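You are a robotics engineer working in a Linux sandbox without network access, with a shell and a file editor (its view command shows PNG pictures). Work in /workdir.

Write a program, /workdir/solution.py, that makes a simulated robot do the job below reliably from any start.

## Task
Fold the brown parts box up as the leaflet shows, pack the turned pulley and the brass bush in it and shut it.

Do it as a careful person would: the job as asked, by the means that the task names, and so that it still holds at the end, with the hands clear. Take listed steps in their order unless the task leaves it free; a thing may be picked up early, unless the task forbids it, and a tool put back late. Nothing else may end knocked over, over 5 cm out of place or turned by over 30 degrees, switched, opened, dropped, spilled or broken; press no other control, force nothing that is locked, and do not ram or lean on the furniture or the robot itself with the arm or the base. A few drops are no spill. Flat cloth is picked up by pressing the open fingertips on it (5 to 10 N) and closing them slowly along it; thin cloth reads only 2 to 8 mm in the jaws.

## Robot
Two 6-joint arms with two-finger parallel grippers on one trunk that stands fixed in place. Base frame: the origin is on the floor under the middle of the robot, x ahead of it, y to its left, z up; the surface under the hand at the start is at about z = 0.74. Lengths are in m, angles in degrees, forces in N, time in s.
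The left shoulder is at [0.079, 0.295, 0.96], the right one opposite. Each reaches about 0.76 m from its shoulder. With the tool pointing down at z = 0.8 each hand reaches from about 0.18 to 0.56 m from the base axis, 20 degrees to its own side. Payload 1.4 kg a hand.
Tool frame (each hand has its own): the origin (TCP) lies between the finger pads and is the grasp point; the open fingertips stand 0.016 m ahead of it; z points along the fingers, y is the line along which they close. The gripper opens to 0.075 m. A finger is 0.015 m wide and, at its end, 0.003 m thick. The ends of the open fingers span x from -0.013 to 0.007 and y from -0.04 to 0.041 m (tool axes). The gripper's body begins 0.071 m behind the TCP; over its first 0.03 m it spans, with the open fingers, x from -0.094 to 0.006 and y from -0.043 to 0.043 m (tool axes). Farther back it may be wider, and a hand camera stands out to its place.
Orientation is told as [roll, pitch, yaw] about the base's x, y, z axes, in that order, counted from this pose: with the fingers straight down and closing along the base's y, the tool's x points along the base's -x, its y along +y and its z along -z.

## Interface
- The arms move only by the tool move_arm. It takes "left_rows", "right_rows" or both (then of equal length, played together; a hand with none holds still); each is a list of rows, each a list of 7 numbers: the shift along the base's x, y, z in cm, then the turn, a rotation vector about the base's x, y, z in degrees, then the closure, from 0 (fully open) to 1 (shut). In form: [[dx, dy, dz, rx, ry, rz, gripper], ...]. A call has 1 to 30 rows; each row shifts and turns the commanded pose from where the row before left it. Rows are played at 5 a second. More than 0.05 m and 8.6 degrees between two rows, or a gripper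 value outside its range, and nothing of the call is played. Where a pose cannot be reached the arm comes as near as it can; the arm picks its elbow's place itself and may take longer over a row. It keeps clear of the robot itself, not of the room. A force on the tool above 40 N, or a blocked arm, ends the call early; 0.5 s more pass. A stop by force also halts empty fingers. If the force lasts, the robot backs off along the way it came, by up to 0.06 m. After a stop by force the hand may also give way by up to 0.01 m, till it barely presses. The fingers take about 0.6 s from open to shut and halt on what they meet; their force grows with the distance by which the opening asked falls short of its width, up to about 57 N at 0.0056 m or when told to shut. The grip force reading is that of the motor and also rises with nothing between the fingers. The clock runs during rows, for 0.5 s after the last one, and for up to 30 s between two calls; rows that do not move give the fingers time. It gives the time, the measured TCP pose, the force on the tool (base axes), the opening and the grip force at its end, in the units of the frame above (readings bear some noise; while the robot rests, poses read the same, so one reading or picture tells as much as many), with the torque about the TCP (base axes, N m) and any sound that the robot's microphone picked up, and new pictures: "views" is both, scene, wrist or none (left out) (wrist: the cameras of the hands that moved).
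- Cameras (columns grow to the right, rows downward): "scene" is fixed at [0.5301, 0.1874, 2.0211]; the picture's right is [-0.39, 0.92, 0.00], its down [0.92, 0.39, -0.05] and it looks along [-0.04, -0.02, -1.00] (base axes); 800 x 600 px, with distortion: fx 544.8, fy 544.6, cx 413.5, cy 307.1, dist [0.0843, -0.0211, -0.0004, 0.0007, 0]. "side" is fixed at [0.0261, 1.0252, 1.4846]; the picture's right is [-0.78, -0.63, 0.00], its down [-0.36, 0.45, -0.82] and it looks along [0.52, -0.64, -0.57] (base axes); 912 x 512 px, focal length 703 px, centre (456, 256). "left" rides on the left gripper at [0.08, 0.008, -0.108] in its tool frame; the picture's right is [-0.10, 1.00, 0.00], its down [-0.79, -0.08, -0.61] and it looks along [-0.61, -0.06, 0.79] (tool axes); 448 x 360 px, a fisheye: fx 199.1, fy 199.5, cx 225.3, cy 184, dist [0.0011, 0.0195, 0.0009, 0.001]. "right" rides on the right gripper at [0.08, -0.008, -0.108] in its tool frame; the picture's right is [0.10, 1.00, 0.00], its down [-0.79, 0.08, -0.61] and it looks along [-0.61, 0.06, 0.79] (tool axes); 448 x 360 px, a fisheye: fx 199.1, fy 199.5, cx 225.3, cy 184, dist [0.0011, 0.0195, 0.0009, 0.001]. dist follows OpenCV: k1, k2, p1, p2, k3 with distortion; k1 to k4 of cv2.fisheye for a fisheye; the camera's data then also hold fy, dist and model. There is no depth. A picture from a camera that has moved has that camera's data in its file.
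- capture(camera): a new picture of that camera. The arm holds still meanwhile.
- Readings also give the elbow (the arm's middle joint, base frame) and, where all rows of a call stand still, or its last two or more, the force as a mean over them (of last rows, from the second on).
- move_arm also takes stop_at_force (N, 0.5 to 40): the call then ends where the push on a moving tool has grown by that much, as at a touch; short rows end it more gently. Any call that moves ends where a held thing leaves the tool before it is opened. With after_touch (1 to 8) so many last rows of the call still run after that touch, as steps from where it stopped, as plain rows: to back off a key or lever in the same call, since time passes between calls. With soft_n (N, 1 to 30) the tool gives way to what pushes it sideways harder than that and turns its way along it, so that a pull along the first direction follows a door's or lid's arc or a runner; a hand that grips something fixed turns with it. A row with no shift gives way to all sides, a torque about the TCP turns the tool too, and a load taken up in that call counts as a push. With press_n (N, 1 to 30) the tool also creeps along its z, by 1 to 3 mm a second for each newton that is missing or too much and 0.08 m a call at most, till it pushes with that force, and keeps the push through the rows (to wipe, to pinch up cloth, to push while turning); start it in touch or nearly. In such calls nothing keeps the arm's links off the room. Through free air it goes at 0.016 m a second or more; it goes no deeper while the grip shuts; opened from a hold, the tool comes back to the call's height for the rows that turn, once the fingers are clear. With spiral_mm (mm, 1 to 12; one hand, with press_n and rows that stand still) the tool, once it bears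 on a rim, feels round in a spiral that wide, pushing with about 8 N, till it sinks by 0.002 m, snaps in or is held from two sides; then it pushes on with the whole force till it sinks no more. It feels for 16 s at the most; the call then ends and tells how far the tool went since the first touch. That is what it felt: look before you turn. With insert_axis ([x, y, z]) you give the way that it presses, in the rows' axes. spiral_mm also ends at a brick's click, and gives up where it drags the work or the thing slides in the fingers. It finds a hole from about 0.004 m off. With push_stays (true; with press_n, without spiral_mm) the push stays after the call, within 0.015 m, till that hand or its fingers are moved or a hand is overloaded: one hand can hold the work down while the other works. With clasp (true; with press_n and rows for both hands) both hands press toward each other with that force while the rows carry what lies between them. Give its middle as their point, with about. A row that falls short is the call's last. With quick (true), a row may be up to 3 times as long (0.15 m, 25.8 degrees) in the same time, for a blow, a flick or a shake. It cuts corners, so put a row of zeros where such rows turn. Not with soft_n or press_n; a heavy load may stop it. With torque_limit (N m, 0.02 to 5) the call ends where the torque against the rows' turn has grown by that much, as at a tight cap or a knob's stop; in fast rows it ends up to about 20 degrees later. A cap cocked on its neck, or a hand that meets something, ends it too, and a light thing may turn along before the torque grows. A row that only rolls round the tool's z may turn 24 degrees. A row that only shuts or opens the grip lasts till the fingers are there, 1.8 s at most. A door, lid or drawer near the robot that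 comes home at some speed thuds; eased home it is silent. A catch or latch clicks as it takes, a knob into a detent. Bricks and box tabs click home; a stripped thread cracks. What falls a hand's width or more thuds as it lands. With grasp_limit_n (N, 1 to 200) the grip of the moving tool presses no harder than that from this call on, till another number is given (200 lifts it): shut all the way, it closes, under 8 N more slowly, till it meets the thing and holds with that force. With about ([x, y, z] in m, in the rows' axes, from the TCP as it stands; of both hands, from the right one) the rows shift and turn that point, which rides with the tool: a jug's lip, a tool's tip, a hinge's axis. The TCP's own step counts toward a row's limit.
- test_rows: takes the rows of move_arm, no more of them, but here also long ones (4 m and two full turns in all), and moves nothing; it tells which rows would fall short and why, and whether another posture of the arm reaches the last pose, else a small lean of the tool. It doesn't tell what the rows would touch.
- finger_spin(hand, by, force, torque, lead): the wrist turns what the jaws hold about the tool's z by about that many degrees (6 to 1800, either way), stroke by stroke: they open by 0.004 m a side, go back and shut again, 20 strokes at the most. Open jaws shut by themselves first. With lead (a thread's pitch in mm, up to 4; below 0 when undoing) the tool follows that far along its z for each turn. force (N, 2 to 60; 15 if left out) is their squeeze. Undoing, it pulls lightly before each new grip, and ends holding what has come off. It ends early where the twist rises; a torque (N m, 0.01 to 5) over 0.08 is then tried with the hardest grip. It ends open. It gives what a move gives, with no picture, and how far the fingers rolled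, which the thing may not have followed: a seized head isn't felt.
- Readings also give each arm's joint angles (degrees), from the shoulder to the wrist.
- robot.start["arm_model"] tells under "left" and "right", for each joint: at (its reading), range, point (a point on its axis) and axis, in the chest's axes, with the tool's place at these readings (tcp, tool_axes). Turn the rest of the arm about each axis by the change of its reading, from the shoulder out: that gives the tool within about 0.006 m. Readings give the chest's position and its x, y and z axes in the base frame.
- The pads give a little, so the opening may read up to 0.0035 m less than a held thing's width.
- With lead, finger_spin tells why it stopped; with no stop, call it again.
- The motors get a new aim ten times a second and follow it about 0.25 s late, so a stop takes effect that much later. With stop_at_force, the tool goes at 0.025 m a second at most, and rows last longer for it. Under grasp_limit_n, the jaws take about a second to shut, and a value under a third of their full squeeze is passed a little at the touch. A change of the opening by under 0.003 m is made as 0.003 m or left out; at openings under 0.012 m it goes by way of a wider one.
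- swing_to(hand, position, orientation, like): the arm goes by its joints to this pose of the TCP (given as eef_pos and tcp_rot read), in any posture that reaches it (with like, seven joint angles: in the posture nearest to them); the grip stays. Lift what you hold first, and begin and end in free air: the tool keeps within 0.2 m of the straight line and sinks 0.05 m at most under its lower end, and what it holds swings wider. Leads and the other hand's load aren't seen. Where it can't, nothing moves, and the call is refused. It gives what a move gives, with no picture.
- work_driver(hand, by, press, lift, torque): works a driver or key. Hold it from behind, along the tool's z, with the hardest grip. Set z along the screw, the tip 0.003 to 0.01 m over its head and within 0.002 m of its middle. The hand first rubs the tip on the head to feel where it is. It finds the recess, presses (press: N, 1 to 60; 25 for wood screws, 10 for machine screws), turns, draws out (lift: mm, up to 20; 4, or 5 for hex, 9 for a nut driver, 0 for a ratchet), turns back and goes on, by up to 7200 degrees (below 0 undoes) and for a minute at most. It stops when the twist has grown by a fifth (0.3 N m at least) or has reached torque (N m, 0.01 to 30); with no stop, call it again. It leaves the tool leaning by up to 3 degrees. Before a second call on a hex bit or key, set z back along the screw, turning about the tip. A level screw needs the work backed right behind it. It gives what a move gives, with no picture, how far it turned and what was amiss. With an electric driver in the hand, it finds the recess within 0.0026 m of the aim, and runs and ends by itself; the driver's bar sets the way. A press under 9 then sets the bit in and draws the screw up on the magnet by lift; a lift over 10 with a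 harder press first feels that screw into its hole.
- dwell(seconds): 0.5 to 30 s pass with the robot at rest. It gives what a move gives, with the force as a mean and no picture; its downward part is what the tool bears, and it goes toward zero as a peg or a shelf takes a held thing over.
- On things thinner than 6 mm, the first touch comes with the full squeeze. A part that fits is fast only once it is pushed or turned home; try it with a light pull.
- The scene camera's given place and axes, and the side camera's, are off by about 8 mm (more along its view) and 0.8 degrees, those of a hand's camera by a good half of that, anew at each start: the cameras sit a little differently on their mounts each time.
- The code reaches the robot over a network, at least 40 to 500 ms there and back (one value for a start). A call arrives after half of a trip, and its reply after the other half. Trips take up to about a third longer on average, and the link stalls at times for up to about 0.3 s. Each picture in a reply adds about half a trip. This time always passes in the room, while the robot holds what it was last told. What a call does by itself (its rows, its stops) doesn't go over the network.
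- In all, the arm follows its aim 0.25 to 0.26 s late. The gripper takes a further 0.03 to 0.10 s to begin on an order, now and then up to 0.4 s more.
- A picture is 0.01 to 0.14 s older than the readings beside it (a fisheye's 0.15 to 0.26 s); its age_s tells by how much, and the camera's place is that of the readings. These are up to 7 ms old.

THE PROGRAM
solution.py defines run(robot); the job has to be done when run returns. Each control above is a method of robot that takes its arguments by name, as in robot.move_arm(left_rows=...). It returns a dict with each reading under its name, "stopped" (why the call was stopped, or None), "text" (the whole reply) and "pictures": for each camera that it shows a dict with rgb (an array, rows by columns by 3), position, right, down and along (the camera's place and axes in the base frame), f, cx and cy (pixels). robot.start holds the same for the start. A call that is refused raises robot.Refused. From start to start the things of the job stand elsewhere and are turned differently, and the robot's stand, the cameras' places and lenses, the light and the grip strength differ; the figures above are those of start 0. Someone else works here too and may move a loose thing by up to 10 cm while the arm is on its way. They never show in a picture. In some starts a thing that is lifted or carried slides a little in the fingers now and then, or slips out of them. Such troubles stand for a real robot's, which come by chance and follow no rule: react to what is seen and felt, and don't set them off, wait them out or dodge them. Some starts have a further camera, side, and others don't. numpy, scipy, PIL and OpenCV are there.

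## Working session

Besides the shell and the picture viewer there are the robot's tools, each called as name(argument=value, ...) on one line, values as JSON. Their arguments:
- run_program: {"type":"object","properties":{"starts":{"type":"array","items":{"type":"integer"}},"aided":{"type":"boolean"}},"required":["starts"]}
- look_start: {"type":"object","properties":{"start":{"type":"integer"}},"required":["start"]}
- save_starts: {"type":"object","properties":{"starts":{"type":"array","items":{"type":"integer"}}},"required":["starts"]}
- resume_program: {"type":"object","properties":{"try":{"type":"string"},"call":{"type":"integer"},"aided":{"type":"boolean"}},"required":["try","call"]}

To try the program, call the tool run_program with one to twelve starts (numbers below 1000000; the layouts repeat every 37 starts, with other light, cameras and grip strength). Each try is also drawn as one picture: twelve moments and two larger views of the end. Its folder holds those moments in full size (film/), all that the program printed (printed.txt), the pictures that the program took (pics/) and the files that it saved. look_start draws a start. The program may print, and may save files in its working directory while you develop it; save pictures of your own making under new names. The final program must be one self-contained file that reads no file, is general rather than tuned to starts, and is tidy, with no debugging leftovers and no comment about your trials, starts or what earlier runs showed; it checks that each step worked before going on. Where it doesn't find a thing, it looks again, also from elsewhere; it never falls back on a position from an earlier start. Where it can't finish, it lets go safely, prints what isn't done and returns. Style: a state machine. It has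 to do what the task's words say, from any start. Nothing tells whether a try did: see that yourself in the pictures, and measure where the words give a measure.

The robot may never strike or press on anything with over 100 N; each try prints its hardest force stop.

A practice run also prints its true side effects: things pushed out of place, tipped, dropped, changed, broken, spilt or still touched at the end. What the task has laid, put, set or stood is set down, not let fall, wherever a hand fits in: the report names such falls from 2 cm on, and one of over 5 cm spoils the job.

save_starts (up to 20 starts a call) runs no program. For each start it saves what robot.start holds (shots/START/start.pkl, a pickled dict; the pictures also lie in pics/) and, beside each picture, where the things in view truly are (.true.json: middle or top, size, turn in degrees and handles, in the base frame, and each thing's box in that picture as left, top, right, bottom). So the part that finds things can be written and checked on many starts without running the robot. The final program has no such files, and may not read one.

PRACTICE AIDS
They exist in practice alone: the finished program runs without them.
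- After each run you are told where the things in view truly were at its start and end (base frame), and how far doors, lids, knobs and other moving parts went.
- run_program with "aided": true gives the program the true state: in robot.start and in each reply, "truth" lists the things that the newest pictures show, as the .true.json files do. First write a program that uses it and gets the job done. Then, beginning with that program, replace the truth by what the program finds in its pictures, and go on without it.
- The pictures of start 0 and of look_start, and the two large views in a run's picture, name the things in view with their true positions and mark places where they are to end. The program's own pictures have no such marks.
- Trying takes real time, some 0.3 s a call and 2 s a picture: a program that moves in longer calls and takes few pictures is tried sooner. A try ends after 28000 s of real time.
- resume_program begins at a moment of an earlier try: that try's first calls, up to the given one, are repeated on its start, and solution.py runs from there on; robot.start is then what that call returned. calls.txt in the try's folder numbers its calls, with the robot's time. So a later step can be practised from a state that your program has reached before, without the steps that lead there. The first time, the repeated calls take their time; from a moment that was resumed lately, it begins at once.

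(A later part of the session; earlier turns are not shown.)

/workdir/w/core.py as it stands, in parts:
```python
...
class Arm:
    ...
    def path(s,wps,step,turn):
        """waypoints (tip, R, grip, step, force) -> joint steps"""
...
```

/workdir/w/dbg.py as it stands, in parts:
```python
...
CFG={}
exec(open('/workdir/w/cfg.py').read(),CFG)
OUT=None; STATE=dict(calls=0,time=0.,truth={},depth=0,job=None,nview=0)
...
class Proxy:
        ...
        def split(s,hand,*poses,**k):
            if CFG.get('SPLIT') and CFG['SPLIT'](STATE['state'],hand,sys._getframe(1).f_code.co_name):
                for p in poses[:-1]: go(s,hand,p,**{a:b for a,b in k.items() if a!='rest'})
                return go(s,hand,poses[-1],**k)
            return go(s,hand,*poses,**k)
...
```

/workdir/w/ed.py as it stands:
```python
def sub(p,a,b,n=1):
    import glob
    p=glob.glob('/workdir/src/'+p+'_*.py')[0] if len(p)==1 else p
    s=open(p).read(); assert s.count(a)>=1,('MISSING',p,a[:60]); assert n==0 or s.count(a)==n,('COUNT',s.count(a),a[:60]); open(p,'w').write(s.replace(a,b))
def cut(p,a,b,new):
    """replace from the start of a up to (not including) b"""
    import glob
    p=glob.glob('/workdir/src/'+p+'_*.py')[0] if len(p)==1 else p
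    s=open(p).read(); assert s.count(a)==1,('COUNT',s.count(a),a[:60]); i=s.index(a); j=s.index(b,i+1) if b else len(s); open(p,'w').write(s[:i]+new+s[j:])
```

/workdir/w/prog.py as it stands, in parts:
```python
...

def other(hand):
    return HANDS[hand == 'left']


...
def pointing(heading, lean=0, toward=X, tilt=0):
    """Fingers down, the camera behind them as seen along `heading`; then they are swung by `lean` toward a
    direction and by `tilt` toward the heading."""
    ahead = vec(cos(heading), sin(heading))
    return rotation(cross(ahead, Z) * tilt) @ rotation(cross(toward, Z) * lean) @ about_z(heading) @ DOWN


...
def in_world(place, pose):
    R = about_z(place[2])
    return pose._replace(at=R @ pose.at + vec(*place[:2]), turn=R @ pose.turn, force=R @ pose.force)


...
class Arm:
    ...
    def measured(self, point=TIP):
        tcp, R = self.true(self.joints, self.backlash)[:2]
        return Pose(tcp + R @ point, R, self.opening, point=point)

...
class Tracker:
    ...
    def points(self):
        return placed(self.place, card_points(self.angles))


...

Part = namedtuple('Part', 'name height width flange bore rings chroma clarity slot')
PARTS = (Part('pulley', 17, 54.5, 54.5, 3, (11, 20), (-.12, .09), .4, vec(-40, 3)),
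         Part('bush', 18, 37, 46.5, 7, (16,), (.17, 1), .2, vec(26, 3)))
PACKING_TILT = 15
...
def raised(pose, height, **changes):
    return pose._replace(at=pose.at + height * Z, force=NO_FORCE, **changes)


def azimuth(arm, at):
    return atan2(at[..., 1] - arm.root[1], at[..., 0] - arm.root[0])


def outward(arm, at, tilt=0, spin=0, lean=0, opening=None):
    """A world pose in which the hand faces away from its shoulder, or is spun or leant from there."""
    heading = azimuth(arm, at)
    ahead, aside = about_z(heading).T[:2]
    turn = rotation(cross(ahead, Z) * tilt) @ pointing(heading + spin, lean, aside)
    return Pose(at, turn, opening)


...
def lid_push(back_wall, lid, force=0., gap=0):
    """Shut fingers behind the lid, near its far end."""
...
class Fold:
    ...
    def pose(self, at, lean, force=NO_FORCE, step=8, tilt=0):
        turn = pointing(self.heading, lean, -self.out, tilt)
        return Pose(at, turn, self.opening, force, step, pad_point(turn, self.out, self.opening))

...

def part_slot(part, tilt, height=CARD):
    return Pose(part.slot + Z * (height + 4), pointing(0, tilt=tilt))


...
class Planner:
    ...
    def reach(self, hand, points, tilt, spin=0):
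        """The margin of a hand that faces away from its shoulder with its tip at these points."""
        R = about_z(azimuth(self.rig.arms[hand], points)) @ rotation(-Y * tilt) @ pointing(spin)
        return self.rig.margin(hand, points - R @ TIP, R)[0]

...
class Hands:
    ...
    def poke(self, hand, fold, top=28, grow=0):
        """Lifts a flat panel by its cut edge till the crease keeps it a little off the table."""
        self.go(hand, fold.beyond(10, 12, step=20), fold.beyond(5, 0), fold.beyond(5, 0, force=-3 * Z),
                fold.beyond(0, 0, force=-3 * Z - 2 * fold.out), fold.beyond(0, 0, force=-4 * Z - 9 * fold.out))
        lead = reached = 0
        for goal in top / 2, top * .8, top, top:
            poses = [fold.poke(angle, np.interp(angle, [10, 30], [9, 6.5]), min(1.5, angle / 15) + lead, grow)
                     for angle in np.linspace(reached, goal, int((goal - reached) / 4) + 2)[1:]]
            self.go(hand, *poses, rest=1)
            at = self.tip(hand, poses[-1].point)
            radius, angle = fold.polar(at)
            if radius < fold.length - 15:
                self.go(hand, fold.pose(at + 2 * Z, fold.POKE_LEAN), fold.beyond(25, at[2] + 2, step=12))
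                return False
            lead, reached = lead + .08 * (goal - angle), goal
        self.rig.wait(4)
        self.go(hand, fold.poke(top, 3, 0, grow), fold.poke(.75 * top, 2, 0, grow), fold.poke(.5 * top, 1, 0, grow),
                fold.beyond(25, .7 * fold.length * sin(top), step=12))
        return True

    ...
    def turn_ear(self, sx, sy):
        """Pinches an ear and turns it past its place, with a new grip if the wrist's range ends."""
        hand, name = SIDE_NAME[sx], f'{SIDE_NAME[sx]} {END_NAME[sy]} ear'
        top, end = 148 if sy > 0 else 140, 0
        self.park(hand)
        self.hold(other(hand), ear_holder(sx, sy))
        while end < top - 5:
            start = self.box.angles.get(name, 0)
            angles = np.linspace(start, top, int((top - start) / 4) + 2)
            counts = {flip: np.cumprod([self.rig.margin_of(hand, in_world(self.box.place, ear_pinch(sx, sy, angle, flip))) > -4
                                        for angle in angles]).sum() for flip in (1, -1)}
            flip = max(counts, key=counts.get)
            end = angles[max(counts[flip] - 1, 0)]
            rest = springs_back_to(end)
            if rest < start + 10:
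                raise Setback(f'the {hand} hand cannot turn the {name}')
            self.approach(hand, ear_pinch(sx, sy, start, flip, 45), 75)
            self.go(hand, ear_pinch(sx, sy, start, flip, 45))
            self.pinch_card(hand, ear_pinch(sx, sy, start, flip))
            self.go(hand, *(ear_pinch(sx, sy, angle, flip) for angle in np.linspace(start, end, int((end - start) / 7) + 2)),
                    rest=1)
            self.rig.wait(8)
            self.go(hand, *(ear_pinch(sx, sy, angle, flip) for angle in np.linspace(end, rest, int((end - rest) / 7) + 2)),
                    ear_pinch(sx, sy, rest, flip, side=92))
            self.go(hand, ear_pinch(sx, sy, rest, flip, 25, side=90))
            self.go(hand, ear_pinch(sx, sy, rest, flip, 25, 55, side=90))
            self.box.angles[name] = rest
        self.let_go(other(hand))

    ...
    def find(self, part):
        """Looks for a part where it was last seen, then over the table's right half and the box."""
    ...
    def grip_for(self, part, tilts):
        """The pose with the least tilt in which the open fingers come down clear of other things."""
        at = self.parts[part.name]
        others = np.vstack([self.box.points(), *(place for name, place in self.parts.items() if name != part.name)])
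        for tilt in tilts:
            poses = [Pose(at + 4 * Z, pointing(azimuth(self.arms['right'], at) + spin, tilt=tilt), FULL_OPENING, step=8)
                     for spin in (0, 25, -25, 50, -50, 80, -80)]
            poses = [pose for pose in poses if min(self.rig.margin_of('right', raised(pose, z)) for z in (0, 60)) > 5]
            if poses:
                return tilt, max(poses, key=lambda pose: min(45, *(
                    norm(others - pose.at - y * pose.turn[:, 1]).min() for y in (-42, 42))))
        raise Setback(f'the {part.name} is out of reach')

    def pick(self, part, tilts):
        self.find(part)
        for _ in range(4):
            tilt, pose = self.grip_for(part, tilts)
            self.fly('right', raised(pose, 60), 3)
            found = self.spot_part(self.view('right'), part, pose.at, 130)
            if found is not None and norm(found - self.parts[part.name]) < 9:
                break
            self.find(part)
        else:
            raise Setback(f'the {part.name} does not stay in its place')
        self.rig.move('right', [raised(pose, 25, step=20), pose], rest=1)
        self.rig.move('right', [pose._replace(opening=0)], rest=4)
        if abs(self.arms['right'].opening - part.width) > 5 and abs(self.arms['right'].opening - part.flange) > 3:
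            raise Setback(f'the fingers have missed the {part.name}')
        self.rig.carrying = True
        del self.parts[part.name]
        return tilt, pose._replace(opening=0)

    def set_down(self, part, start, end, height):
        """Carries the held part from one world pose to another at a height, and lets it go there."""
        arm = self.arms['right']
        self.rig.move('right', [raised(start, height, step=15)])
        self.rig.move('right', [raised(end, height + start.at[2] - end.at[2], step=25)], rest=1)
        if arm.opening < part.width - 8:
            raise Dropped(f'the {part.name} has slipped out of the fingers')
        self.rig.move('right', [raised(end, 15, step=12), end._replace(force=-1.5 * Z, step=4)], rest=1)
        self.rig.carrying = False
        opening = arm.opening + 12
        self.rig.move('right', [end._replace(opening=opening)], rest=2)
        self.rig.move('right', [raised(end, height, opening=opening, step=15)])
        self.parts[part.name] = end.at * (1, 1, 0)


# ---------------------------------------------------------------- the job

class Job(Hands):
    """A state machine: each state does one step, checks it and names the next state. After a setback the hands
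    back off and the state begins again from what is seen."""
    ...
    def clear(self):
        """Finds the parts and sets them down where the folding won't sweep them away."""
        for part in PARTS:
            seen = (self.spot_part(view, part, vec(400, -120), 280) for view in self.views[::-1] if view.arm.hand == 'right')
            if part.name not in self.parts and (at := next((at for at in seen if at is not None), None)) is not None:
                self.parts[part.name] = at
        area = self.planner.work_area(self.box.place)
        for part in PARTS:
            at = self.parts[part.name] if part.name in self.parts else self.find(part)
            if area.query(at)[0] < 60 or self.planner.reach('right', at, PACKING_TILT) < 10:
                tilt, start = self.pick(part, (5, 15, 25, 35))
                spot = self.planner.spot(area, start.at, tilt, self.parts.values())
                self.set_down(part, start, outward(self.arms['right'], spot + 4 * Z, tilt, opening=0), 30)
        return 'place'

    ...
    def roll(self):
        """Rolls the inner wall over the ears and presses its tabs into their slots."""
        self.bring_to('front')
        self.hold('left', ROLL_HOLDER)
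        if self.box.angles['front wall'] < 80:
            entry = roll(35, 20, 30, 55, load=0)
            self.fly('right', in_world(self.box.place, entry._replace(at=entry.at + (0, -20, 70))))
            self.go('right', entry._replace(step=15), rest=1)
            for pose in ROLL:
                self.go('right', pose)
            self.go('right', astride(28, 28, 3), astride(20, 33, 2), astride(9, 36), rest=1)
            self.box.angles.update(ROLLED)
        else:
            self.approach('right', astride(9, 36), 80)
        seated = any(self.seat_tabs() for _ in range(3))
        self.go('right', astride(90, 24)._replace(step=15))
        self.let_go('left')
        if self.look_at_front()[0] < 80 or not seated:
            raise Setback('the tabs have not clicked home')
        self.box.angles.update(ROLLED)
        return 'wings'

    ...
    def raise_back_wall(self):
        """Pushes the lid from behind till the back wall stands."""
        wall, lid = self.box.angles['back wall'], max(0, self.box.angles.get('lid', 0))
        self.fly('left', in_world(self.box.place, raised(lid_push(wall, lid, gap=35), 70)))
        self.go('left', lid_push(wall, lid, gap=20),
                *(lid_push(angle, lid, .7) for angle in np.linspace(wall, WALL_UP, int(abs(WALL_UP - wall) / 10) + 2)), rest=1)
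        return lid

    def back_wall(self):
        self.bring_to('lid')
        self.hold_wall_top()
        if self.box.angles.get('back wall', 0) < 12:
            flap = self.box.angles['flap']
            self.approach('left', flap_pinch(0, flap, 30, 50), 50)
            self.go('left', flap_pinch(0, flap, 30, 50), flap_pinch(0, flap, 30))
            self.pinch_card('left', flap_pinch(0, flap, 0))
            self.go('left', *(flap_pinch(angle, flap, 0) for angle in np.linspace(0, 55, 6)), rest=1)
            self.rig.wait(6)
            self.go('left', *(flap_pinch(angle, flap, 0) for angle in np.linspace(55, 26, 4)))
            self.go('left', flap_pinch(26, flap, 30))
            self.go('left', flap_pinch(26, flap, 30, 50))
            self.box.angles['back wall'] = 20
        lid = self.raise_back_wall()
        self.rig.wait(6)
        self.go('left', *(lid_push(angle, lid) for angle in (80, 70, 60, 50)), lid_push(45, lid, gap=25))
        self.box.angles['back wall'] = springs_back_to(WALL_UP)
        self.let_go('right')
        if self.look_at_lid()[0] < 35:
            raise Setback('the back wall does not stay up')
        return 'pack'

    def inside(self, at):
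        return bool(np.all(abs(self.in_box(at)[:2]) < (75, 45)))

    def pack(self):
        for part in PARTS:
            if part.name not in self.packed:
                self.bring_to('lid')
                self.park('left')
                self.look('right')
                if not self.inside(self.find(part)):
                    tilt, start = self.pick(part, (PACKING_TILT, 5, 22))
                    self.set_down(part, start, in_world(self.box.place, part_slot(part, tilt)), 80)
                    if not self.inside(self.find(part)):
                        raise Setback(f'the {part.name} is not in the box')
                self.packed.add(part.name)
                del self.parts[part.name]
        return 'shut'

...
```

```bash
cd /workdir && cat > /tmp/e1.py <<'EOF'
import sys; sys.path.insert(0,'/workdir/w')
from ed import *
cut('j',"        self.fly('left', in_world(self.box.place, raised(lid_push(wall, lid, gap=35), 70)))","        return lid",'''        entry = lid_push(wall - 8, lid, gap=5)
        self.fly('left', in_world(self.box.place, shifted(entry, 0, 60, 70)))
        self.go('left', shifted(entry, 0, 55, 0), entry, rest=1)
        self.go('left', *(lid_push(angle, lid, .7) for angle in sweep(wall, WALL_UP, 10)), rest=1)
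''')
sub('e',"def azimuth(arm, at):",'''def shifted(pose, *shift):
    return pose._replace(at=pose.at + shift)


def azimuth(arm, at):''')
sub('a',"def other(hand):",'''def sweep(start, end, step):
    """Even values from start to end that lie no more than a step apart."""
    return np.linspace(start, end, int(abs(end - start) / step) + 2)


def other(hand):''')
sub('j',"entry._replace(at=entry.at + (0, -20, 70))","shifted(entry, 0, -20, 70)")
sub('j',"for angle in np.linspace(0, 55, 6))","for angle in sweep(0, 62, 11))")
sub('j',"for angle in np.linspace(55, 26, 4))","for angle in sweep(62, 26, 11))")
sub('j',"self.box.angles['back wall'] = 20","self.box.angles['back wall'] = 18")
sub('h',"np.linspace(start, top, int((top - start) / 4) + 2)","sweep(start, top, 4)")
sub('h',"""np.linspace(start, end, int((end - start) / 7) + 2)),
                    rest=1)""","sweep(start, end, 7)), rest=1)")
sub('h',"np.linspace(end, rest, int((end - rest) / 7) + 2)","sweep(end, rest, 7)")
sub('h',"np.linspace(reached, goal, int((goal - reached) / 4) + 2)","sweep(reached, goal, 4)")
EOF
python3 /tmp/e1.py && ./build && cat > w/cfg.py <<'EOF'
TRACE='carry_box poke fold_over turn_ear find pick set_down back_off raise_back_wall tuck seat_tabs'.split()
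PEEK='poke turn_ear fold_over raise_back_wall set_down'.split()
GO=('back_wall','shut')
PEEKGO=GO
CAM='side'
MAXSET=0
RESUME='/workdir/runs/072_start10/s_490.pkl'
EOF
```

```text
(no output)
```

resume_program(try="072_start10", call=490, aided=true)

```text
start 10: the program ran to its end; ended at 1117 s after 69 calls; force stops 0; side effects: none; picture: runs/074_start10/film.png
truly, at the start (base frame, m): brown parts box middle [0.341, 0.069, 0.741], turned -101.0 degrees; turned pulley middle [0.417, -0.137, 0.748], turned 157.0 degrees; brown parts box inside top [0.343, 0.068, 0.743], turned -101.0 degrees; brass bush middle [0.46, -0.23, 0.749], turned 157.0 degrees; brown parts box right back ear middle [0.405, -0.066, 0.741], turned to 0.0 degrees (shut 90.0, open 0.0); brown parts box right side middle [0.319, -0.05, 0.741], turned to -0.0 degrees (shut 90.0, open 0.0); brown parts box front wall middle [0.252, 0.085, 0.741], turned to -0.0 degrees (shut 90.0, open 0.0); brown parts box left side middle [0.364, 0.187, 0.741], turned to -0.0 degrees (shut 90.0, open 0.0); brown parts box wall top middle [0.22, 0.091, 0.741], turned to -0.0 degrees (shut 90.0, open 0.0); brown parts box left front ear middle [0.277, 0.203, 0.741], turned to -0.0 degrees (shut 90.0, open 0.0); brown parts box right lid wing middle [0.498, -0.07, 0.741], turned to 0.0 degrees (shut 90.0, open 0.0); brown parts box right front ear middle [0.233, -0.034, 0.741], turned to -0.0 degrees (shut 90.0, open 0.0); brown parts box back wall middle [0.431, 0.052, 0.741], turned to -0.0 degrees (shut 90.0, open 0.0); brown parts box inner wall middle [0.189, 0.097, 0.741], turned to -0.0 degrees (shut 90.0, open 0.0); brown parts box left back ear middle [0.45, 0.171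, 0.741], turned to 0.0 degrees (shut 90.0, open 0.0); brown parts box lid middle [0.515, 0.036, 0.741], turned to -0.0 degrees (shut 90.0, open 0.0)
truly, at the end (base frame, m): brown parts box middle [0.353, -0.069, 0.741], turned -1.0 degrees; turned pulley middle [0.309, -0.072, 0.751], turned 51.0 degrees; brown parts box inside top [0.353, -0.067, 0.743], turned -1.0 degrees; brass bush middle [0.598, -0.393, 0.749], turned 139.0 degrees; brown parts box lid flap middle [0.356, 0.127, 0.873], turned to 49.5 degrees (shut 90.0, open 0.0); brown parts box left lid wing middle [0.268, 0.073, 0.831], turned to 90.7 degrees (shut 90.0, open 0.0); brown parts box lid middle [0.355, 0.082, 0.813], turned to 0.3 degrees (shut 90.0, open 0.0); brown parts box front wall middle [0.352, -0.13, 0.771], turned to 89.6 degrees (shut 90.0, open 0.0); brown parts box wall top middle [0.352, -0.127, 0.8], turned to 80.8 degrees (shut 90.0, open 0.0); brown parts box inner wall middle [0.352, -0.123, 0.772], turned to 98.4 degrees (shut 90.0, open 0.0); brown parts box right lid wing middle [0.439, 0.07, 0.831], turned to 97.6 degrees (shut 90.0, open 0.0); brown parts box right side middle [0.445, -0.07, 0.771], turned to 89.4 degrees (shut 90.0, open 0.0); brown parts box back wall middle [0.354, 0.016, 0.76], turned to 38.6 degrees (shut 90.0, open 0.0); brown parts box left back ear middle [0.291, -0.008, 0.771], turned to 87.6 degrees (shut 90.0, open 0.0); brown parts box right back ear middle [0.416, -0.01, 0.771], turned to 87.8 degrees (shut 90.0, open 0.0); brown parts box left side middle [0.261, -0.067, 0.771], turned to 88.8 degrees (shut 90.0, open 0.0)
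truly, parts that move: brown parts box right back ear turns from 90 (shut) to 0 (open) degrees: 0 at the start, 0 to 89 on the way, 87.8 at the end; brown parts box right side turns from 90 (shut) to 0 (open) degrees: -0 at the start, -0 to 91.1 on the way, 89.4 at the end; brown parts box front wall turns from 90 (shut) to 0 (open) degrees: -0 at the start, -0 to 90.4 on the way, 89.6 at the end; brown parts box left side turns from 90 (shut) to 0 (open) degrees: -0 at the start, -0 to 88.8 on the way, 88.8 at the end; brown parts box wall top turns from 90 (shut) to 0 (open) degrees: -0 at the start, -0 to 80.8 on the way, 80.8 at the end; brown parts box left front ear turns from 90 (shut) to 0 (open) degrees: -0 at the start, -0 to -0 on the way, -0 at the end; brown parts box right lid wing turns from 90 (shut) to 0 (open) degrees: 0 at the start, 0 to 97.6 on the way, 97.6 at the end; brown parts box right front ear turns from 90 (shut) to 0 (open) degrees: -0 at the start, -0 to -0 on the way, -0 at the end
The box is folded, packed and shut.
```

```bash
cd /workdir && w/oo 200 | cut -c1-170
```

```text
== runs/074_start10

490 ===== back_wall
494 go r [0.0 -57.5 61.0] miss [-4.1 -2.4 -1.4] op 0.0 /42 F [-1.0 -2.2 13.9] > [353.0 -71.0 -1.5] ls89 rs91 lbe84 rbe83 fw90 wt81 iw99 fl50 lw91 rw98
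498 go l [0.0 253.0 24.0] miss [-6.7 0.9 -3.3] op 30.0 /0 F [-1.0 0.2 0.6] > 
500 go l [0.0 253.0 24.0] miss [-3.8 -0.9 -1.8] op 2.2 /55 F [-0.9 2.0 4.2] > fl47
502 go l [0.0 131.5 181.2] miss [-0.5 6.9 -0.3] op 2.2 /55 F [-1.1 4.2 -0.9] > [354.0 -69.0 -2.4] tilt3 rs89 lbe86 rbe86 bw48 l12 fl48
505 go l [0.0 223.8 105.7] miss [-4.5 3.5 -1.7] op 2.2 /55 F [0.4 0.4 0.5] > [353.0 -68.0 -1.4] tilt2 bw22 l1 fl50
507 go l [0.0 223.8 105.7] miss [-3.3 1.4 -1.4] op 30.2 /0 F [0.2 0.0 0.5] > tilt1 
509 go l [-12.9 237.4 152.1] miss [1.7 0.6 -0.6] op 30.2 /0 F [0.2 -0.8 -0.4] > tilt1 
510 raise_back_wall
512 go l [0.0 218.4 6.3] miss [-2.0 2.2 -2.6] op 0.0 /42 F [1.1 0.2 -1.5] > 
514 go l [0.0 70.2 151.3] miss [0.1 2.8 -3.6] op 0.0 /41 F [-1.3 1.8 -0.4] > tilt1 lbe89 rbe89 bw81 l8 > raise_back_wall tilt1 
518 go l [0.0 189.6 85.7] miss [-3.9 1.6 -3.2] op 0.0 /41 F [0.2 -0.4 1.1] > lbe88 rbe88 bw40 l1
523 locate v3 l OK m204 c0.00 [357.1 -64.7 -1.4] mv [-0.4 2.5 -0.5] err [4.1 3.3 0.0] | bw37 l4 | T bw40
523 ===== pack
526 find pulley
529 spot v5 pulley OK 0.67 [417.8 -368.8] err [7.8 2.2]
529 pick pulley (15,5,22)
529 find pulley
532 spot v6 pulley OK 0.70 [417.3 -368.0] err [7.3 3.0]
534 spot v7 pulley OK 0.69 [418.0 -368.0] err [8.0 3.0]
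536 set_down pulley [417.3 -368.0 4.0] [317.9 -60.7 7.0] 80 > set_down [353.0 -69.0 -0.9] p[309.0 -72.0 11.0] b[530.0 -354.0 9.0]
542 find pulley
545 spot v8 pulley OK 0.59 [313.3 -69.0] err [4.3 3.0]
548 locate v9 r OK m133 c0.05 [357.6 -65.6 0.1] mv [-0.3 -1.5 0.7] err [4.6 3.4 0.9]
548 find bush
551 spot v10 bush OK 0.57 [538.7 -348.5] err [8.7 5.5]
551 pick bush (15,5,22)
551 find bush
554 spot v11 bush OK 0.58 [537.1 -350.4] err [7.1 3.6]
556 spot v12 bush OK 0.65 [536.6 -350.7] err [6.6 3.3]
558 SETBACK the fingers have missed the bush @ enter:1584 pack:1839 pick:1530 > setback p[309.0 -72.0 11.0] b[598.0 -393.0 9.0]
559 END setbacks {} real 74 s cpu 10 s

10:48
```

```bash
cd /workdir && tail -8 runs/074_start10/calls.txt | cut -c1-220; ls runs/074_start10/ runs/074_start10/film | tr '\n' ' '; python3 w/sv.py 74/12 74/7
```

```text
552 1108.0 s move_arm
553 1109.6 s move_arm
554 1109.8 s capture
555 1112.2 s move_arm
556 1112.4 s capture
557 1114.6 s move_arm
558 1116.8 s move_arm
559 1117.0 s capture
runs/074_start10/: calls.txt film film.png out.txt pics printed.txt prog_used.txt s_490.pkl s_493.pkl s_497.pkl s_523.pkl s_526.pkl s_548.pkl solution.py v001.pkl v002.pkl v003.pkl v004.pkl v005.pkl v006.pkl v007.pkl v008.pkl v009.pkl v010.pkl v011.pkl v012.pkl  runs/074_start10/film: 00_993s.png 01_993s.png 02_994s.png 03_994s.png 04_994s.png 05_1043s.png 06_1043s.png 07_1096s.png 08_1096s.png 09_1096s.png 10_1117s.png 11_1117s.png 
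```

View /tmp/v.png

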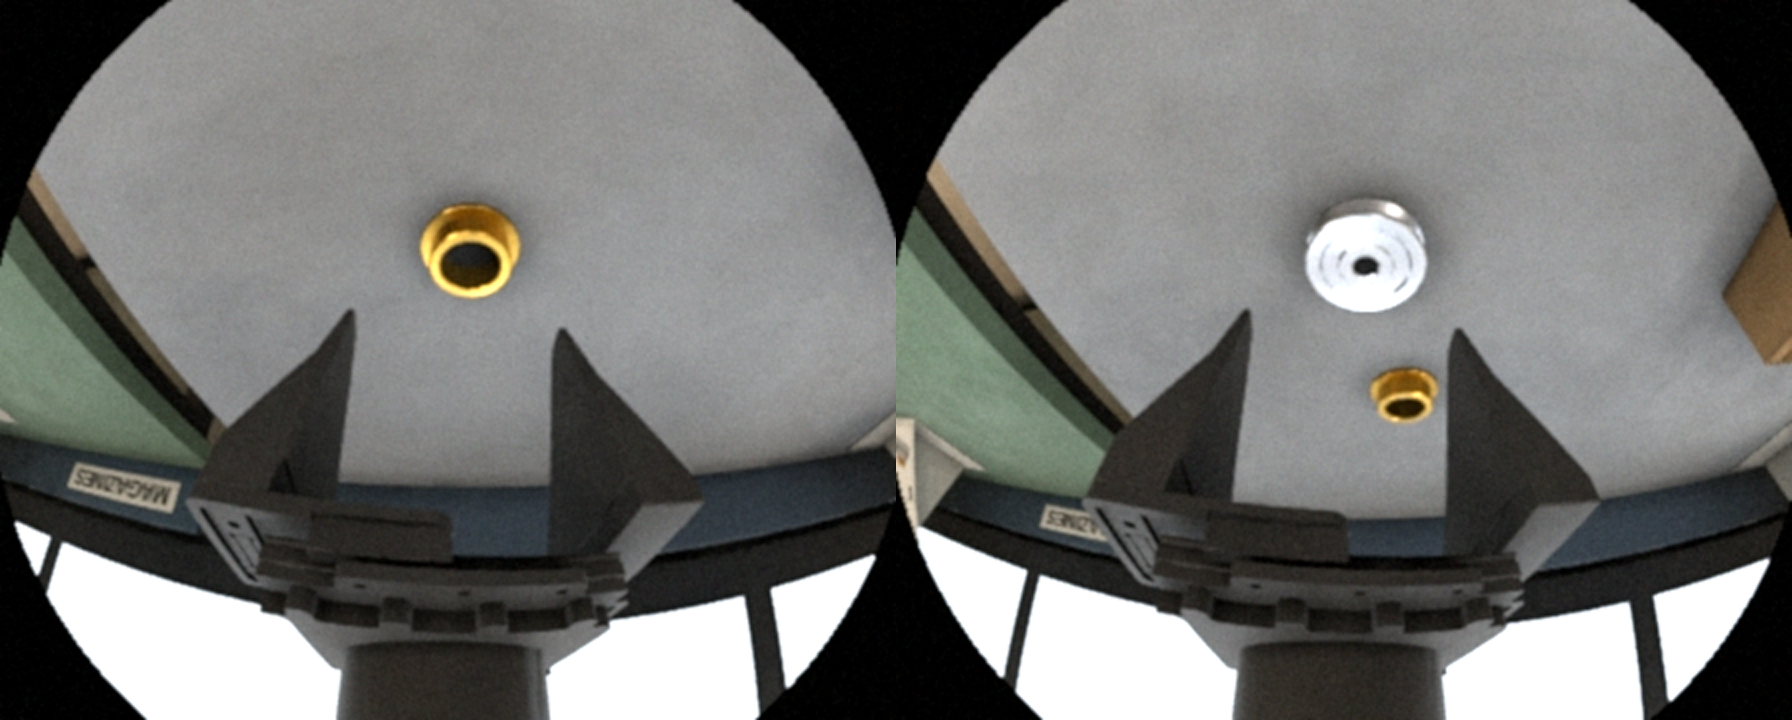

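```bash
cd /workdir && cat > /tmp/e1.py <<'EOF'
import sys; sys.path.insert(0,'/workdir/w')
from ed import *
sub('d',"'name height width flange bore","'name height grip width flange bore")
sub('d',"Part('pulley', 17, 54.5","Part('pulley', 17, 4, 54.5")
sub('d',"Part('bush', 18, 37","Part('bush', 18, 8.5, 37")
sub('f',"def part_slot(part, tilt, height=CARD):\n    return Pose(part.slot + Z * (height + 4), pointing(0, tilt=tilt))","def part_slot(part, tilt):\n    return Pose(part.slot + Z * (CARD + part.grip), pointing(0, tilt=tilt))")
sub('h',"Pose(at + 4 * Z, pointing(","Pose(at + part.grip * Z, pointing(")
sub('j',"spot + 4 * Z, tilt","spot + part.grip * Z, tilt")
sub('h',"""        self.rig.move('right', [raised(pose, 25, step=20), pose], rest=1)
        self.rig.move('right', [pose._replace(opening=0)], rest=4)""","""        self.rig.move('right', [raised(pose, 25, step=20), raised(pose, 2)], rest=1)
        pose = shifted(pose, *np.clip(raised(pose, 2).at - self.arms['right'].measured().at, -4, 4))
        self.rig.move('right', [pose], rest=1)
        self.rig.move('right', [pose._replace(opening=0)], rest=4, grasp_limit_n=20)
        self.rig.move('right', [pose._replace(opening=0)], rest=1, grasp_limit_n=200)""")
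EOF
python3 /tmp/e1.py && ./build && cat >> w/cfg.py <<'EOF'
RESUME='/workdir/runs/074_start10/s_523.pkl'
def patch(dbg):
    import prog
    mv=prog.Rig.move
    def move(s,hand,poses,*a,**k):
        import sys
        mv(s,hand,poses,*a,**k); fn=sys._getframe(1).f_code.co_name
        if fn in ('pick','set_down'): dbg.log('mv',poses[-1].at,'miss',s.arms[hand].measured().at-poses[-1].at,'op',s.arms[hand].opening,'/%.0f'%dbg.STATE['reply']['right_finger_force'])
    prog.Rig.move=move
EOF
```

```text
(no output)
```

resume_program(try="074_start10", call=523, aided=true)

```text
start 10: the program ran to its end; ended at 1132 s after 40 calls; force stops 0; side effects: none; picture: runs/075_start10/film.png
truly, at the start (base frame, m): brown parts box middle [0.341, 0.069, 0.741], turned -101.0 degrees; turned pulley middle [0.417, -0.137, 0.748], turned 157.0 degrees; brown parts box inside top [0.343, 0.068, 0.743], turned -101.0 degrees; brass bush middle [0.46, -0.23, 0.749], turned 157.0 degrees; brown parts box right back ear middle [0.405, -0.066, 0.741], turned to 0.0 degrees (shut 90.0, open 0.0); brown parts box right side middle [0.319, -0.05, 0.741], turned to -0.0 degrees (shut 90.0, open 0.0); brown parts box front wall middle [0.252, 0.085, 0.741], turned to -0.0 degrees (shut 90.0, open 0.0); brown parts box left side middle [0.364, 0.187, 0.741], turned to -0.0 degrees (shut 90.0, open 0.0); brown parts box wall top middle [0.22, 0.091, 0.741], turned to -0.0 degrees (shut 90.0, open 0.0); brown parts box left front ear middle [0.277, 0.203, 0.741], turned to -0.0 degrees (shut 90.0, open 0.0); brown parts box right lid wing middle [0.498, -0.07, 0.741], turned to 0.0 degrees (shut 90.0, open 0.0); brown parts box right front ear middle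 [0.233, -0.034, 0.741], turned to -0.0 degrees (shut 90.0, open 0.0); brown parts box back wall middle [0.431, 0.052, 0.741], turned to -0.0 degrees (shut 90.0, open 0.0); brown parts box inner wall middle [0.189, 0.097, 0.741], turned to -0.0 degrees (shut 90.0, open 0.0); brown parts box left back ear middle [0.45, 0.171, 0.741], turned to 0.0 degrees (shut 90.0, open 0.0); brown parts box lid middle [0.515, 0.036, 0.741], turned to -0.0 degrees (shut 90.0, open 0.0)
truly, at the end (base frame, m): brown parts box middle [0.353, -0.069, 0.741], turned -1.0 degrees; turned pulley middle [0.306, -0.073, 0.751], turned 47.0 degrees; brown parts box inside top [0.353, -0.067, 0.743], turned -1.0 degrees; brass bush middle [0.598, -0.393, 0.749], turned 139.0 degrees; brown parts box lid flap middle [0.356, 0.128, 0.872], turned to 49.4 degrees (shut 90.0, open 0.0); brown parts box left lid wing middle [0.268, 0.073, 0.831], turned to 90.7 degrees (shut 90.0, open 0.0); brown parts box lid middle [0.355, 0.083, 0.813], turned to 0.2 degrees (shut 90.0, open 0.0); brown parts box front wall middle [0.352, -0.131, 0.771], turned to 89.6 degrees (shut 90.0, open 0.0); brown parts box wall top middle [0.352, -0.127, 0.8], turned to 80.8 degrees (shut 90.0, open 0.0); brown parts box inner wall middle [0.352, -0.124, 0.772], turned to 98.4 degrees (shut 90.0, open 0.0); brown parts box right lid wing middle [0.439, 0.071, 0.831], turned to 97.6 degrees (shut 90.0, open 0.0); brown parts box right side middle [0.444, -0.07, 0.771], turned to 89.4 degrees (shut 90.0, open 0.0); brown parts box back wall middle [0.354, 0.016, 0.76], turned to 38.3 degrees (shut 90.0, open 0.0); brown parts box left back ear middle [0.291, -0.008, 0.771], turned to 87.6 degrees (shut 90.0, open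 0.0); brown parts box right back ear middle [0.416, -0.01, 0.771], turned to 87.8 degrees (shut 90.0, open 0.0); brown parts box left side middle [0.261, -0.067, 0.771], turned to 88.8 degrees (shut 90.0, open 0.0)
truly, parts that move: brown parts box right back ear turns from 90 (shut) to 0 (open) degrees: 0 at the start, 0 to 89 on the way, 87.8 at the end; brown parts box right side turns from 90 (shut) to 0 (open) degrees: -0 at the start, -0 to 91.1 on the way, 89.4 at the end; brown parts box front wall turns from 90 (shut) to 0 (open) degrees: -0 at the start, -0 to 90.4 on the way, 89.6 at the end; brown parts box left side turns from 90 (shut) to 0 (open) degrees: -0 at the start, -0 to 88.8 on the way, 88.8 at the end; brown parts box wall top turns from 90 (shut) to 0 (open) degrees: -0 at the start, -0 to 80.8 on the way, 80.8 at the end; brown parts box left front ear turns from 90 (shut) to 0 (open) degrees: -0 at the start, -0 to -0 on the way, -0 at the end; brown parts box right lid wing turns from 90 (shut) to 0 (open) degrees: 0 at the start, 0 to 97.6 on the way, 97.6 at the end; brown parts box right front ear turns from 90 (shut) to 0 (open) degrees: -0 at the start, -0 to -0 on the way, -0 at the end
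The box is folded, packed and shut.
```

```bash
cd /workdir && w/oo 200 | cut -c1-170 | grep -v 'find \|spot'
```

```text
== runs/075_start10

523 ===== pack
529 pick pulley (15,5,22)
535 mv [417.2 -368.1 6.0] miss [-3.7 -5.3 -0.9] op 75.0 /0
536 mv [420.9 -364.1 4.9] miss [0.7 -5.9 0.9] op 75.0 /0
537 mv [420.9 -364.1 4.9] miss [1.3 -5.7 0.7] op 55.2 /16
538 mv [420.9 -364.1 4.9] miss [1.3 -5.6 0.7] op 54.9 /52
538 set_down pulley [420.9 -364.1 4.9] [318.1 -61.0 7.0] 80
539 mv [420.9 -364.1 84.9] miss [1.2 -5.5 -1.6] op 54.9 /53
540 mv [318.1 -61.0 84.9] miss [-1.9 -4.8 -1.7] op 54.0 /49
541 mv [318.1 -61.0 7.0] miss [-4.7 -7.4 0.2] op 54.0 /49
542 mv [318.1 -61.0 7.0] miss [-3.4 -6.3 -2.0] op 66.1 /0
543 mv [318.1 -61.0 87.0] miss [3.2 -0.4 0.7] op 66.1 /0 > set_down [353.0 -69.0 -0.9] ls89 rs89 lbe88 rbe88 fw90 wt81 iw98 bw38 fl49 lw91 rw98 p[306.0 -73.0 11.0] b[530.
550 locate v6 r OK m138 c0.05 [357.0 -65.9 0.1] mv [-1.1 -1.5 0.7] err [4.0 3.1 0.9]
553 pick bush (15,5,22)
559 mv [537.0 -350.1 10.5] miss [-1.1 -5.8 1.3] op 74.5 /0
560 mv [538.0 -346.1 7.2] miss [-2.4 -5.8 -0.1] op 74.5 /0
561 mv [538.0 -346.1 7.2] miss [0.2 -5.3 0.3] op 0.0 /0
562 mv [538.0 -346.1 7.2] miss [0.2 -5.3 0.2] op 0.0 /0
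562 SETBACK the fingers have missed the bush @ enter:1587 pack:1842 pick:1533 > setback p[306.0 -73.0 11.0] b[598.0 -393.0 9.0]
563 END setbacks {} real 34 s cpu 8 s

10:51
```

```bash
cd /workdir
cat > /tmp/e1.py <<'EOF'
import sys; sys.path.insert(0,'/workdir/w')
from ed import *
sub('h',"""        self.rig.move('right', [raised(pose, 25, step=20), raised(pose, 2)], rest=1)
        pose = shifted(pose, *np.clip(raised(pose, 2).at - self.arms['right'].measured().at, -4, 4))
        self.rig.move('right', [pose], rest=1)
""","""        pose = self.come_down(pose, 20)
        self.rig.move('right', [pose], rest=1)
""")
sub('h',"""        self.rig.move('right', [raised(end, 15, step=12), end._replace(force=-1.5 * Z, step=4)], rest=1)
""","""        end = self.come_down(end, 15)
        self.rig.move('right', [end._replace(force=-1.5 * Z, step=4)], rest=1)
""")
sub('h',"""    def pick(self, part, tilts):""","""    def come_down(self, pose, height):
        \"\"\"Stops above a world pose, and gives the pose to aim at in order to arrive there.\"\"\"
        above = raised(pose, height, step=12)
        self.rig.move('right', [above], rest=1)
        return shifted(pose, *np.clip(above.at - self.arms['right'].measured().at, -5, 5) * (1, 1, 0))

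    def pick(self, part, tilts):""")
sub('h',"""        self.parts[part.name] = end.at * (1, 1, 0)
""","""        self.parts[part.name] = end.at * (1, 1, 0)

    def put_aside(self, part, area):
        tilt, start = self.pick(part, (5, 15, 25, 35))
        spot = self.planner.spot(area, start.at, tilt, self.parts.values())
        self.set_down(part, start, outward(self.arms['right'], spot + part.grip * Z, tilt, opening=0), 30)
""")
cut('j',"                tilt, start = self.pick(part, (5, 15, 25, 35))","        return 'place'","                self.put_aside(part, area)\n")
sub('j',"""                if not self.inside(self.find(part)):
                    tilt, start""","""                at = self.find(part)
                if not self.inside(at):
                    if self.planner.reach('right', at, PACKING_TILT) < 5:
                        self.put_aside(part, cKDTree(self.box.points() * (1, 1, 0)))
                    tilt, start""")
EOF
python3 /tmp/e1.py && ./build && cat >> w/cfg.py <<'EOF'
MAXSET=1
del patch
EOF
```

```text
(no output)
```

resume_program(try="074_start10", call=523, aided=true)

```text
start 10: the program ran to its end; ended at 1287 s after 140 calls; force stops 0; side effects: none; picture: runs/076_start10/film.png
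truly, at the start (base frame, m): brown parts box middle [0.341, 0.069, 0.741], turned -101.0 degrees; turned pulley middle [0.417, -0.137, 0.748], turned 157.0 degrees; brown parts box inside top [0.343, 0.068, 0.743], turned -101.0 degrees; brass bush middle [0.46, -0.23, 0.749], turned 157.0 degrees; brown parts box right back ear middle [0.405, -0.066, 0.741], turned to 0.0 degrees (shut 90.0, open 0.0); brown parts box right side middle [0.319, -0.05, 0.741], turned to -0.0 degrees (shut 90.0, open 0.0); brown parts box front wall middle [0.252, 0.085, 0.741], turned to -0.0 degrees (shut 90.0, open 0.0); brown parts box left side middle [0.364, 0.187, 0.741], turned to -0.0 degrees (shut 90.0, open 0.0); brown parts box wall top middle [0.22, 0.091, 0.741], turned to -0.0 degrees (shut 90.0, open 0.0); brown parts box left front ear middle [0.277, 0.203, 0.741], turned to -0.0 degrees (shut 90.0, open 0.0); brown parts box right lid wing middle [0.498, -0.07, 0.741], turned to 0.0 degrees (shut 90.0, open 0.0); brown parts box right front ear middle [0.233, -0.034, 0.741], turned to -0.0 degrees (shut 90.0, open 0.0); brown parts box back wall middle [0.431, 0.052, 0.741], turned to -0.0 degrees (shut 90.0, open 0.0); brown parts box inner wall middle [0.189, 0.097, 0.741], turned to -0.0 degrees (shut 90.0, open 0.0); brown parts box left back ear middle [0.45, 0.171, 0.741], turned to 0.0 degrees (shut 90.0, open 0.0); brown parts box lid middle [0.515, 0.036, 0.741], turned to -0.0 degrees (shut 90.0, open 0.0)
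truly, at the end (base frame, m): brown parts box middle [0.354, -0.063, 0.741], turned -2.0 degrees; brown parts box wall top middle [0.352, -0.121, 0.8], turned to 81.1 degrees (shut 90.0, open 0.0); brown parts box front wall middle [0.352, -0.125, 0.771], turned to 89.6 degrees (shut 90.0, open 0.0); brown parts box inner wall middle [0.352, -0.117, 0.772], turned to 98.1 degrees (shut 90.0, open 0.0); brown parts box lid flap middle [0.353, -0.113, 0.776], turned to 88.2 degrees (shut 90.0, open 0.0); brown parts box left lid wing middle [0.268, -0.056, 0.779], turned to 90.7 degrees (shut 90.0, open 0.0); brown parts box lid middle [0.354, -0.056, 0.8], turned to 91.6 degrees (shut 90.0, open 0.0); brown parts box left side middle [0.262, -0.06, 0.771], turned to 89.2 degrees (shut 90.0, open 0.0); brown parts box right side middle [0.446, -0.066, 0.771], turned to 89.3 degrees (shut 90.0, open 0.0); brown parts box back wall middle [0.356, 0.0, 0.771], turned to 87.8 degrees (shut 90.0, open 0.0)
truly, parts that move: brown parts box right back ear turns from 90 (shut) to 0 (open) degrees: 0 at the start, 0 to 90 on the way, 89.5 at the end; brown parts box right side turns from 90 (shut) to 0 (open) degrees: -0 at the start, -0 to 89.4 on the way, 89.3 at the end; brown parts box front wall turns from 90 (shut) to 0 (open) degrees: -0 at the start, -0 to 90.4 on the way, 89.6 at the end; brown parts box left side turns from 90 (shut) to 0 (open) degrees: -0 at the start, -0 to 89.2 on the way, 89.2 at the end; brown parts box wall top turns from 90 (shut) to 0 (open) degrees: -0 at the start, -0 to 81.1 on the way, 81.1 at the end; brown parts box left front ear turns from 90 (shut) to 0 (open) degrees: -0 at the start, -0 to -0 on the way, -0 at the end; brown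 parts box right lid wing turns from 90 (shut) to 0 (open) degrees: 0 at the start, 0 to 97.6 on the way, 96.3 at the end; brown parts box right front ear turns from 90 (shut) to 0 (open) degrees: -0 at the start, -0 to -0 on the way, -0 at the end
pack: the fingers have missed the bush
The box is folded, packed and shut.
```

```bash
cd /workdir && w/oo 200 | cut -c1-170 | grep -v 'find '
```

```text
== runs/076_start10

523 ===== pack
529 spot v2 pulley OK 0.68 [417.9 -368.9] err [7.9 2.1]
529 pick pulley (15,5,22)
532 spot v3 pulley OK 0.67 [417.4 -368.0] err [7.4 3.0]
534 spot v4 pulley OK 0.69 [417.9 -368.8] err [7.9 2.2]
538 set_down pulley [420.5 -363.0 4.0] [317.8 -60.6 7.0] 80 > set_down [353.0 -66.0 -1.4] ls89 rs89 lbe88 rbe88 fw90 wt81 iw98 bw39 fl50 lw91 rw98 p[314.0 -66.0 11.0] b[5
548 spot v5 pulley OK 0.60 [318.0 -63.2] err [4.0 2.8]
551 locate v6 r OK m133 c0.05 [357.7 -63.5 -0.6] mv [-0.1 0.5 -0.1] err [4.7 2.5 0.8]
554 spot v7 bush OK 0.56 [538.3 -351.4] err [8.3 2.6]
554 pick bush (15,5,22)
557 spot v8 bush OK 0.55 [538.4 -351.4] err [8.4 2.6]
559 spot v9 bush OK 0.66 [536.5 -350.4] err [6.5 3.6]
563 SETBACK the fingers have missed the bush @ enter:1598 pack:1854 pick:1538 > setback p[314.0 -66.0 11.0] b[598.0 -393.0 9.0]
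564 back_off
569 ===== pack
572 locate v10 r OK m124 c0.05 [358.1 -62.6 -0.6] mv [0.4 0.9 -0.1] err [5.1 3.4 0.7]
575 spot v11 bush OK 0.68 [608.4 -389.4] err [10.4 3.6]
575 pick bush (5,15,25,35)
578 spot v12 bush OK 0.62 [606.6 -389.3] err [8.6 3.7]
580 spot v13 bush OK 0.64 [606.3 -388.6] err [8.3 4.4]
584 set_down bush [608.6 -385.2 8.5] [600.0 -390.0 8.5] 30 > set_down p[314.0 -66.0 11.0] b[591.0 -396.0 9.0]
591 pick bush (15,5,22)
594 spot v14 bush OK 0.64 [600.2 -391.9] err [9.2 4.1]
596 spot v15 bush OK 0.68 [597.8 -391.7] err [6.8 4.3]
600 set_down bush [602.4 -388.9 8.5] [384.1 -59.9 11.5] 80 > set_down p[314.0 -66.0 11.0] b[379.0 -65.0 12.0]
610 spot v16 bush OK 0.55 [384.9 -60.3] err [5.9 4.7]
610 ===== shut
613 locate v17 l OK m175 c0.05 [357.5 -61.9 -1.3] mv [-0.6 0.6 -0.7] err [4.5 4.1 0.0] | bw38 l2 | T bw39
616 locate v18 r OK m151 c0.06 [357.1 -62.0 -0.6] mv [-0.4 -0.0 0.8] err [4.1 4.0 0.8]
617 go r [0.0 -57.5 61.0] miss [-3.5 -6.5 -2.9] op 0.0 /39 F [0.1 -4.1 14.4] > 
618 raise_back_wall
620 go l [0.0 199.8 65.4] miss [-3.2 2.6 -2.1] op 0.0 /41 F [1.5 0.2 0.0] > 
622 go l [0.0 67.1 151.5] miss [-1.8 2.2 -3.4] op 0.0 /42 F [-2.0 2.4 1.0] > lbe89 rbe89 bw84 l5 > raise_back_wall 
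625 go l [0.0 9.7 134.1] miss [-3.8 5.3 -4.9] op 0.0 /42 F [-2.3 2.6 0.3] > bw90 l33
627 go r [0.0 -160.0 70.0] miss [2.2 -2.8 0.3] op 0.0 /39 F [-2.1 0.9 0.1] > [354.0 -69.0 -1.4] l32
629 go l [0.0 -16.3 108.6] miss [-3.2 4.3 -3.4] op 0.0 /41 F [-1.3 2.4 1.2] > l56
631 go r [0.0 -30.2 129.2] miss [-2.8 -6.7 -0.7] op 58.0 /1 F [1.4 -1.3 1.8] > l57 fl60
633 go l [0.0 62.0 0.0] miss [-7.1 5.2 -2.5] op 0.0 /41 F [-1.7 4.5 18.5] > bw89 l59
634 tuck
635 go r [0.0 -16.0 109.6] miss [-1.0 -2.3 2.1] op 42.0 /1 F [-1.5 -3.6 3.3] > [355.0 -66.0 -0.9] bw84 l62 fl93
637 go r [0.0 -14.4 100.6] miss [-1.4 -4.2 0.6] op 37.0 /1 F [-1.2 -3.6 2.5] > [354.0 -65.0 -1.3] l64 fl99
639 go r [0.0 -18.0 89.2] miss [-3.6 -6.9 -1.3] op 37.0 /1 F [2.1 -2.4 1.2] > [354.0 -63.0 -1.8] bw86 l71 fl97
641 go r [0.0 -20.0 79.7] miss [-3.9 -5.7 -2.2] op 40.3 /2 F [0.5 -3.2 2.6] > l76
643 go r [0.0 -21.2 77.6] miss [-4.1 -4.9 -1.7] op 40.3 /1 F [0.6 -2.6 1.6] > 
645 go r [0.0 -22.0 76.7] miss [-2.5 -4.2 -1.0] op 40.0 /1 F [-2.8 -3.3 0.7] > l77
647 go r [0.0 -24.7 75.7] miss [-1.0 -1.5 -1.3] op 43.1 /0 F [-1.6 -0.8 2.0] > 
649 go r [0.0 -27.7 74.8] miss [-0.6 -0.5 0.6] op 46.2 /1 F [-0.8 -0.0 3.0] > 
651 go r [0.0 -29.8 74.3] miss [-0.3 0.4 0.9] op 46.2 /0 F [-1.8 -0.5 2.4] > bw87 l79 fl96 rw97
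653 go r [0.0 -34.4 62.5] miss [-0.4 1.2 -0.9] op 43.1 /0 F [-2.4 -0.0 5.1] > bw88 l91 fl88
655 go l [0.0 130.0 60.0] miss [4.2 -0.7 -1.3] op 0.0 /41 F [2.1 -0.5 -0.2] > 
659 ===== check
661 locate v19 l OK m146 c0.00 [357.3 -59.6 -0.9] mv [0.1 2.4 -0.3] err [3.3 3.4 0.9] | bw92 l83 | T bw88 l92
663 END setbacks {'pack': 1} real 134 s cpu 14 s

10:54
```

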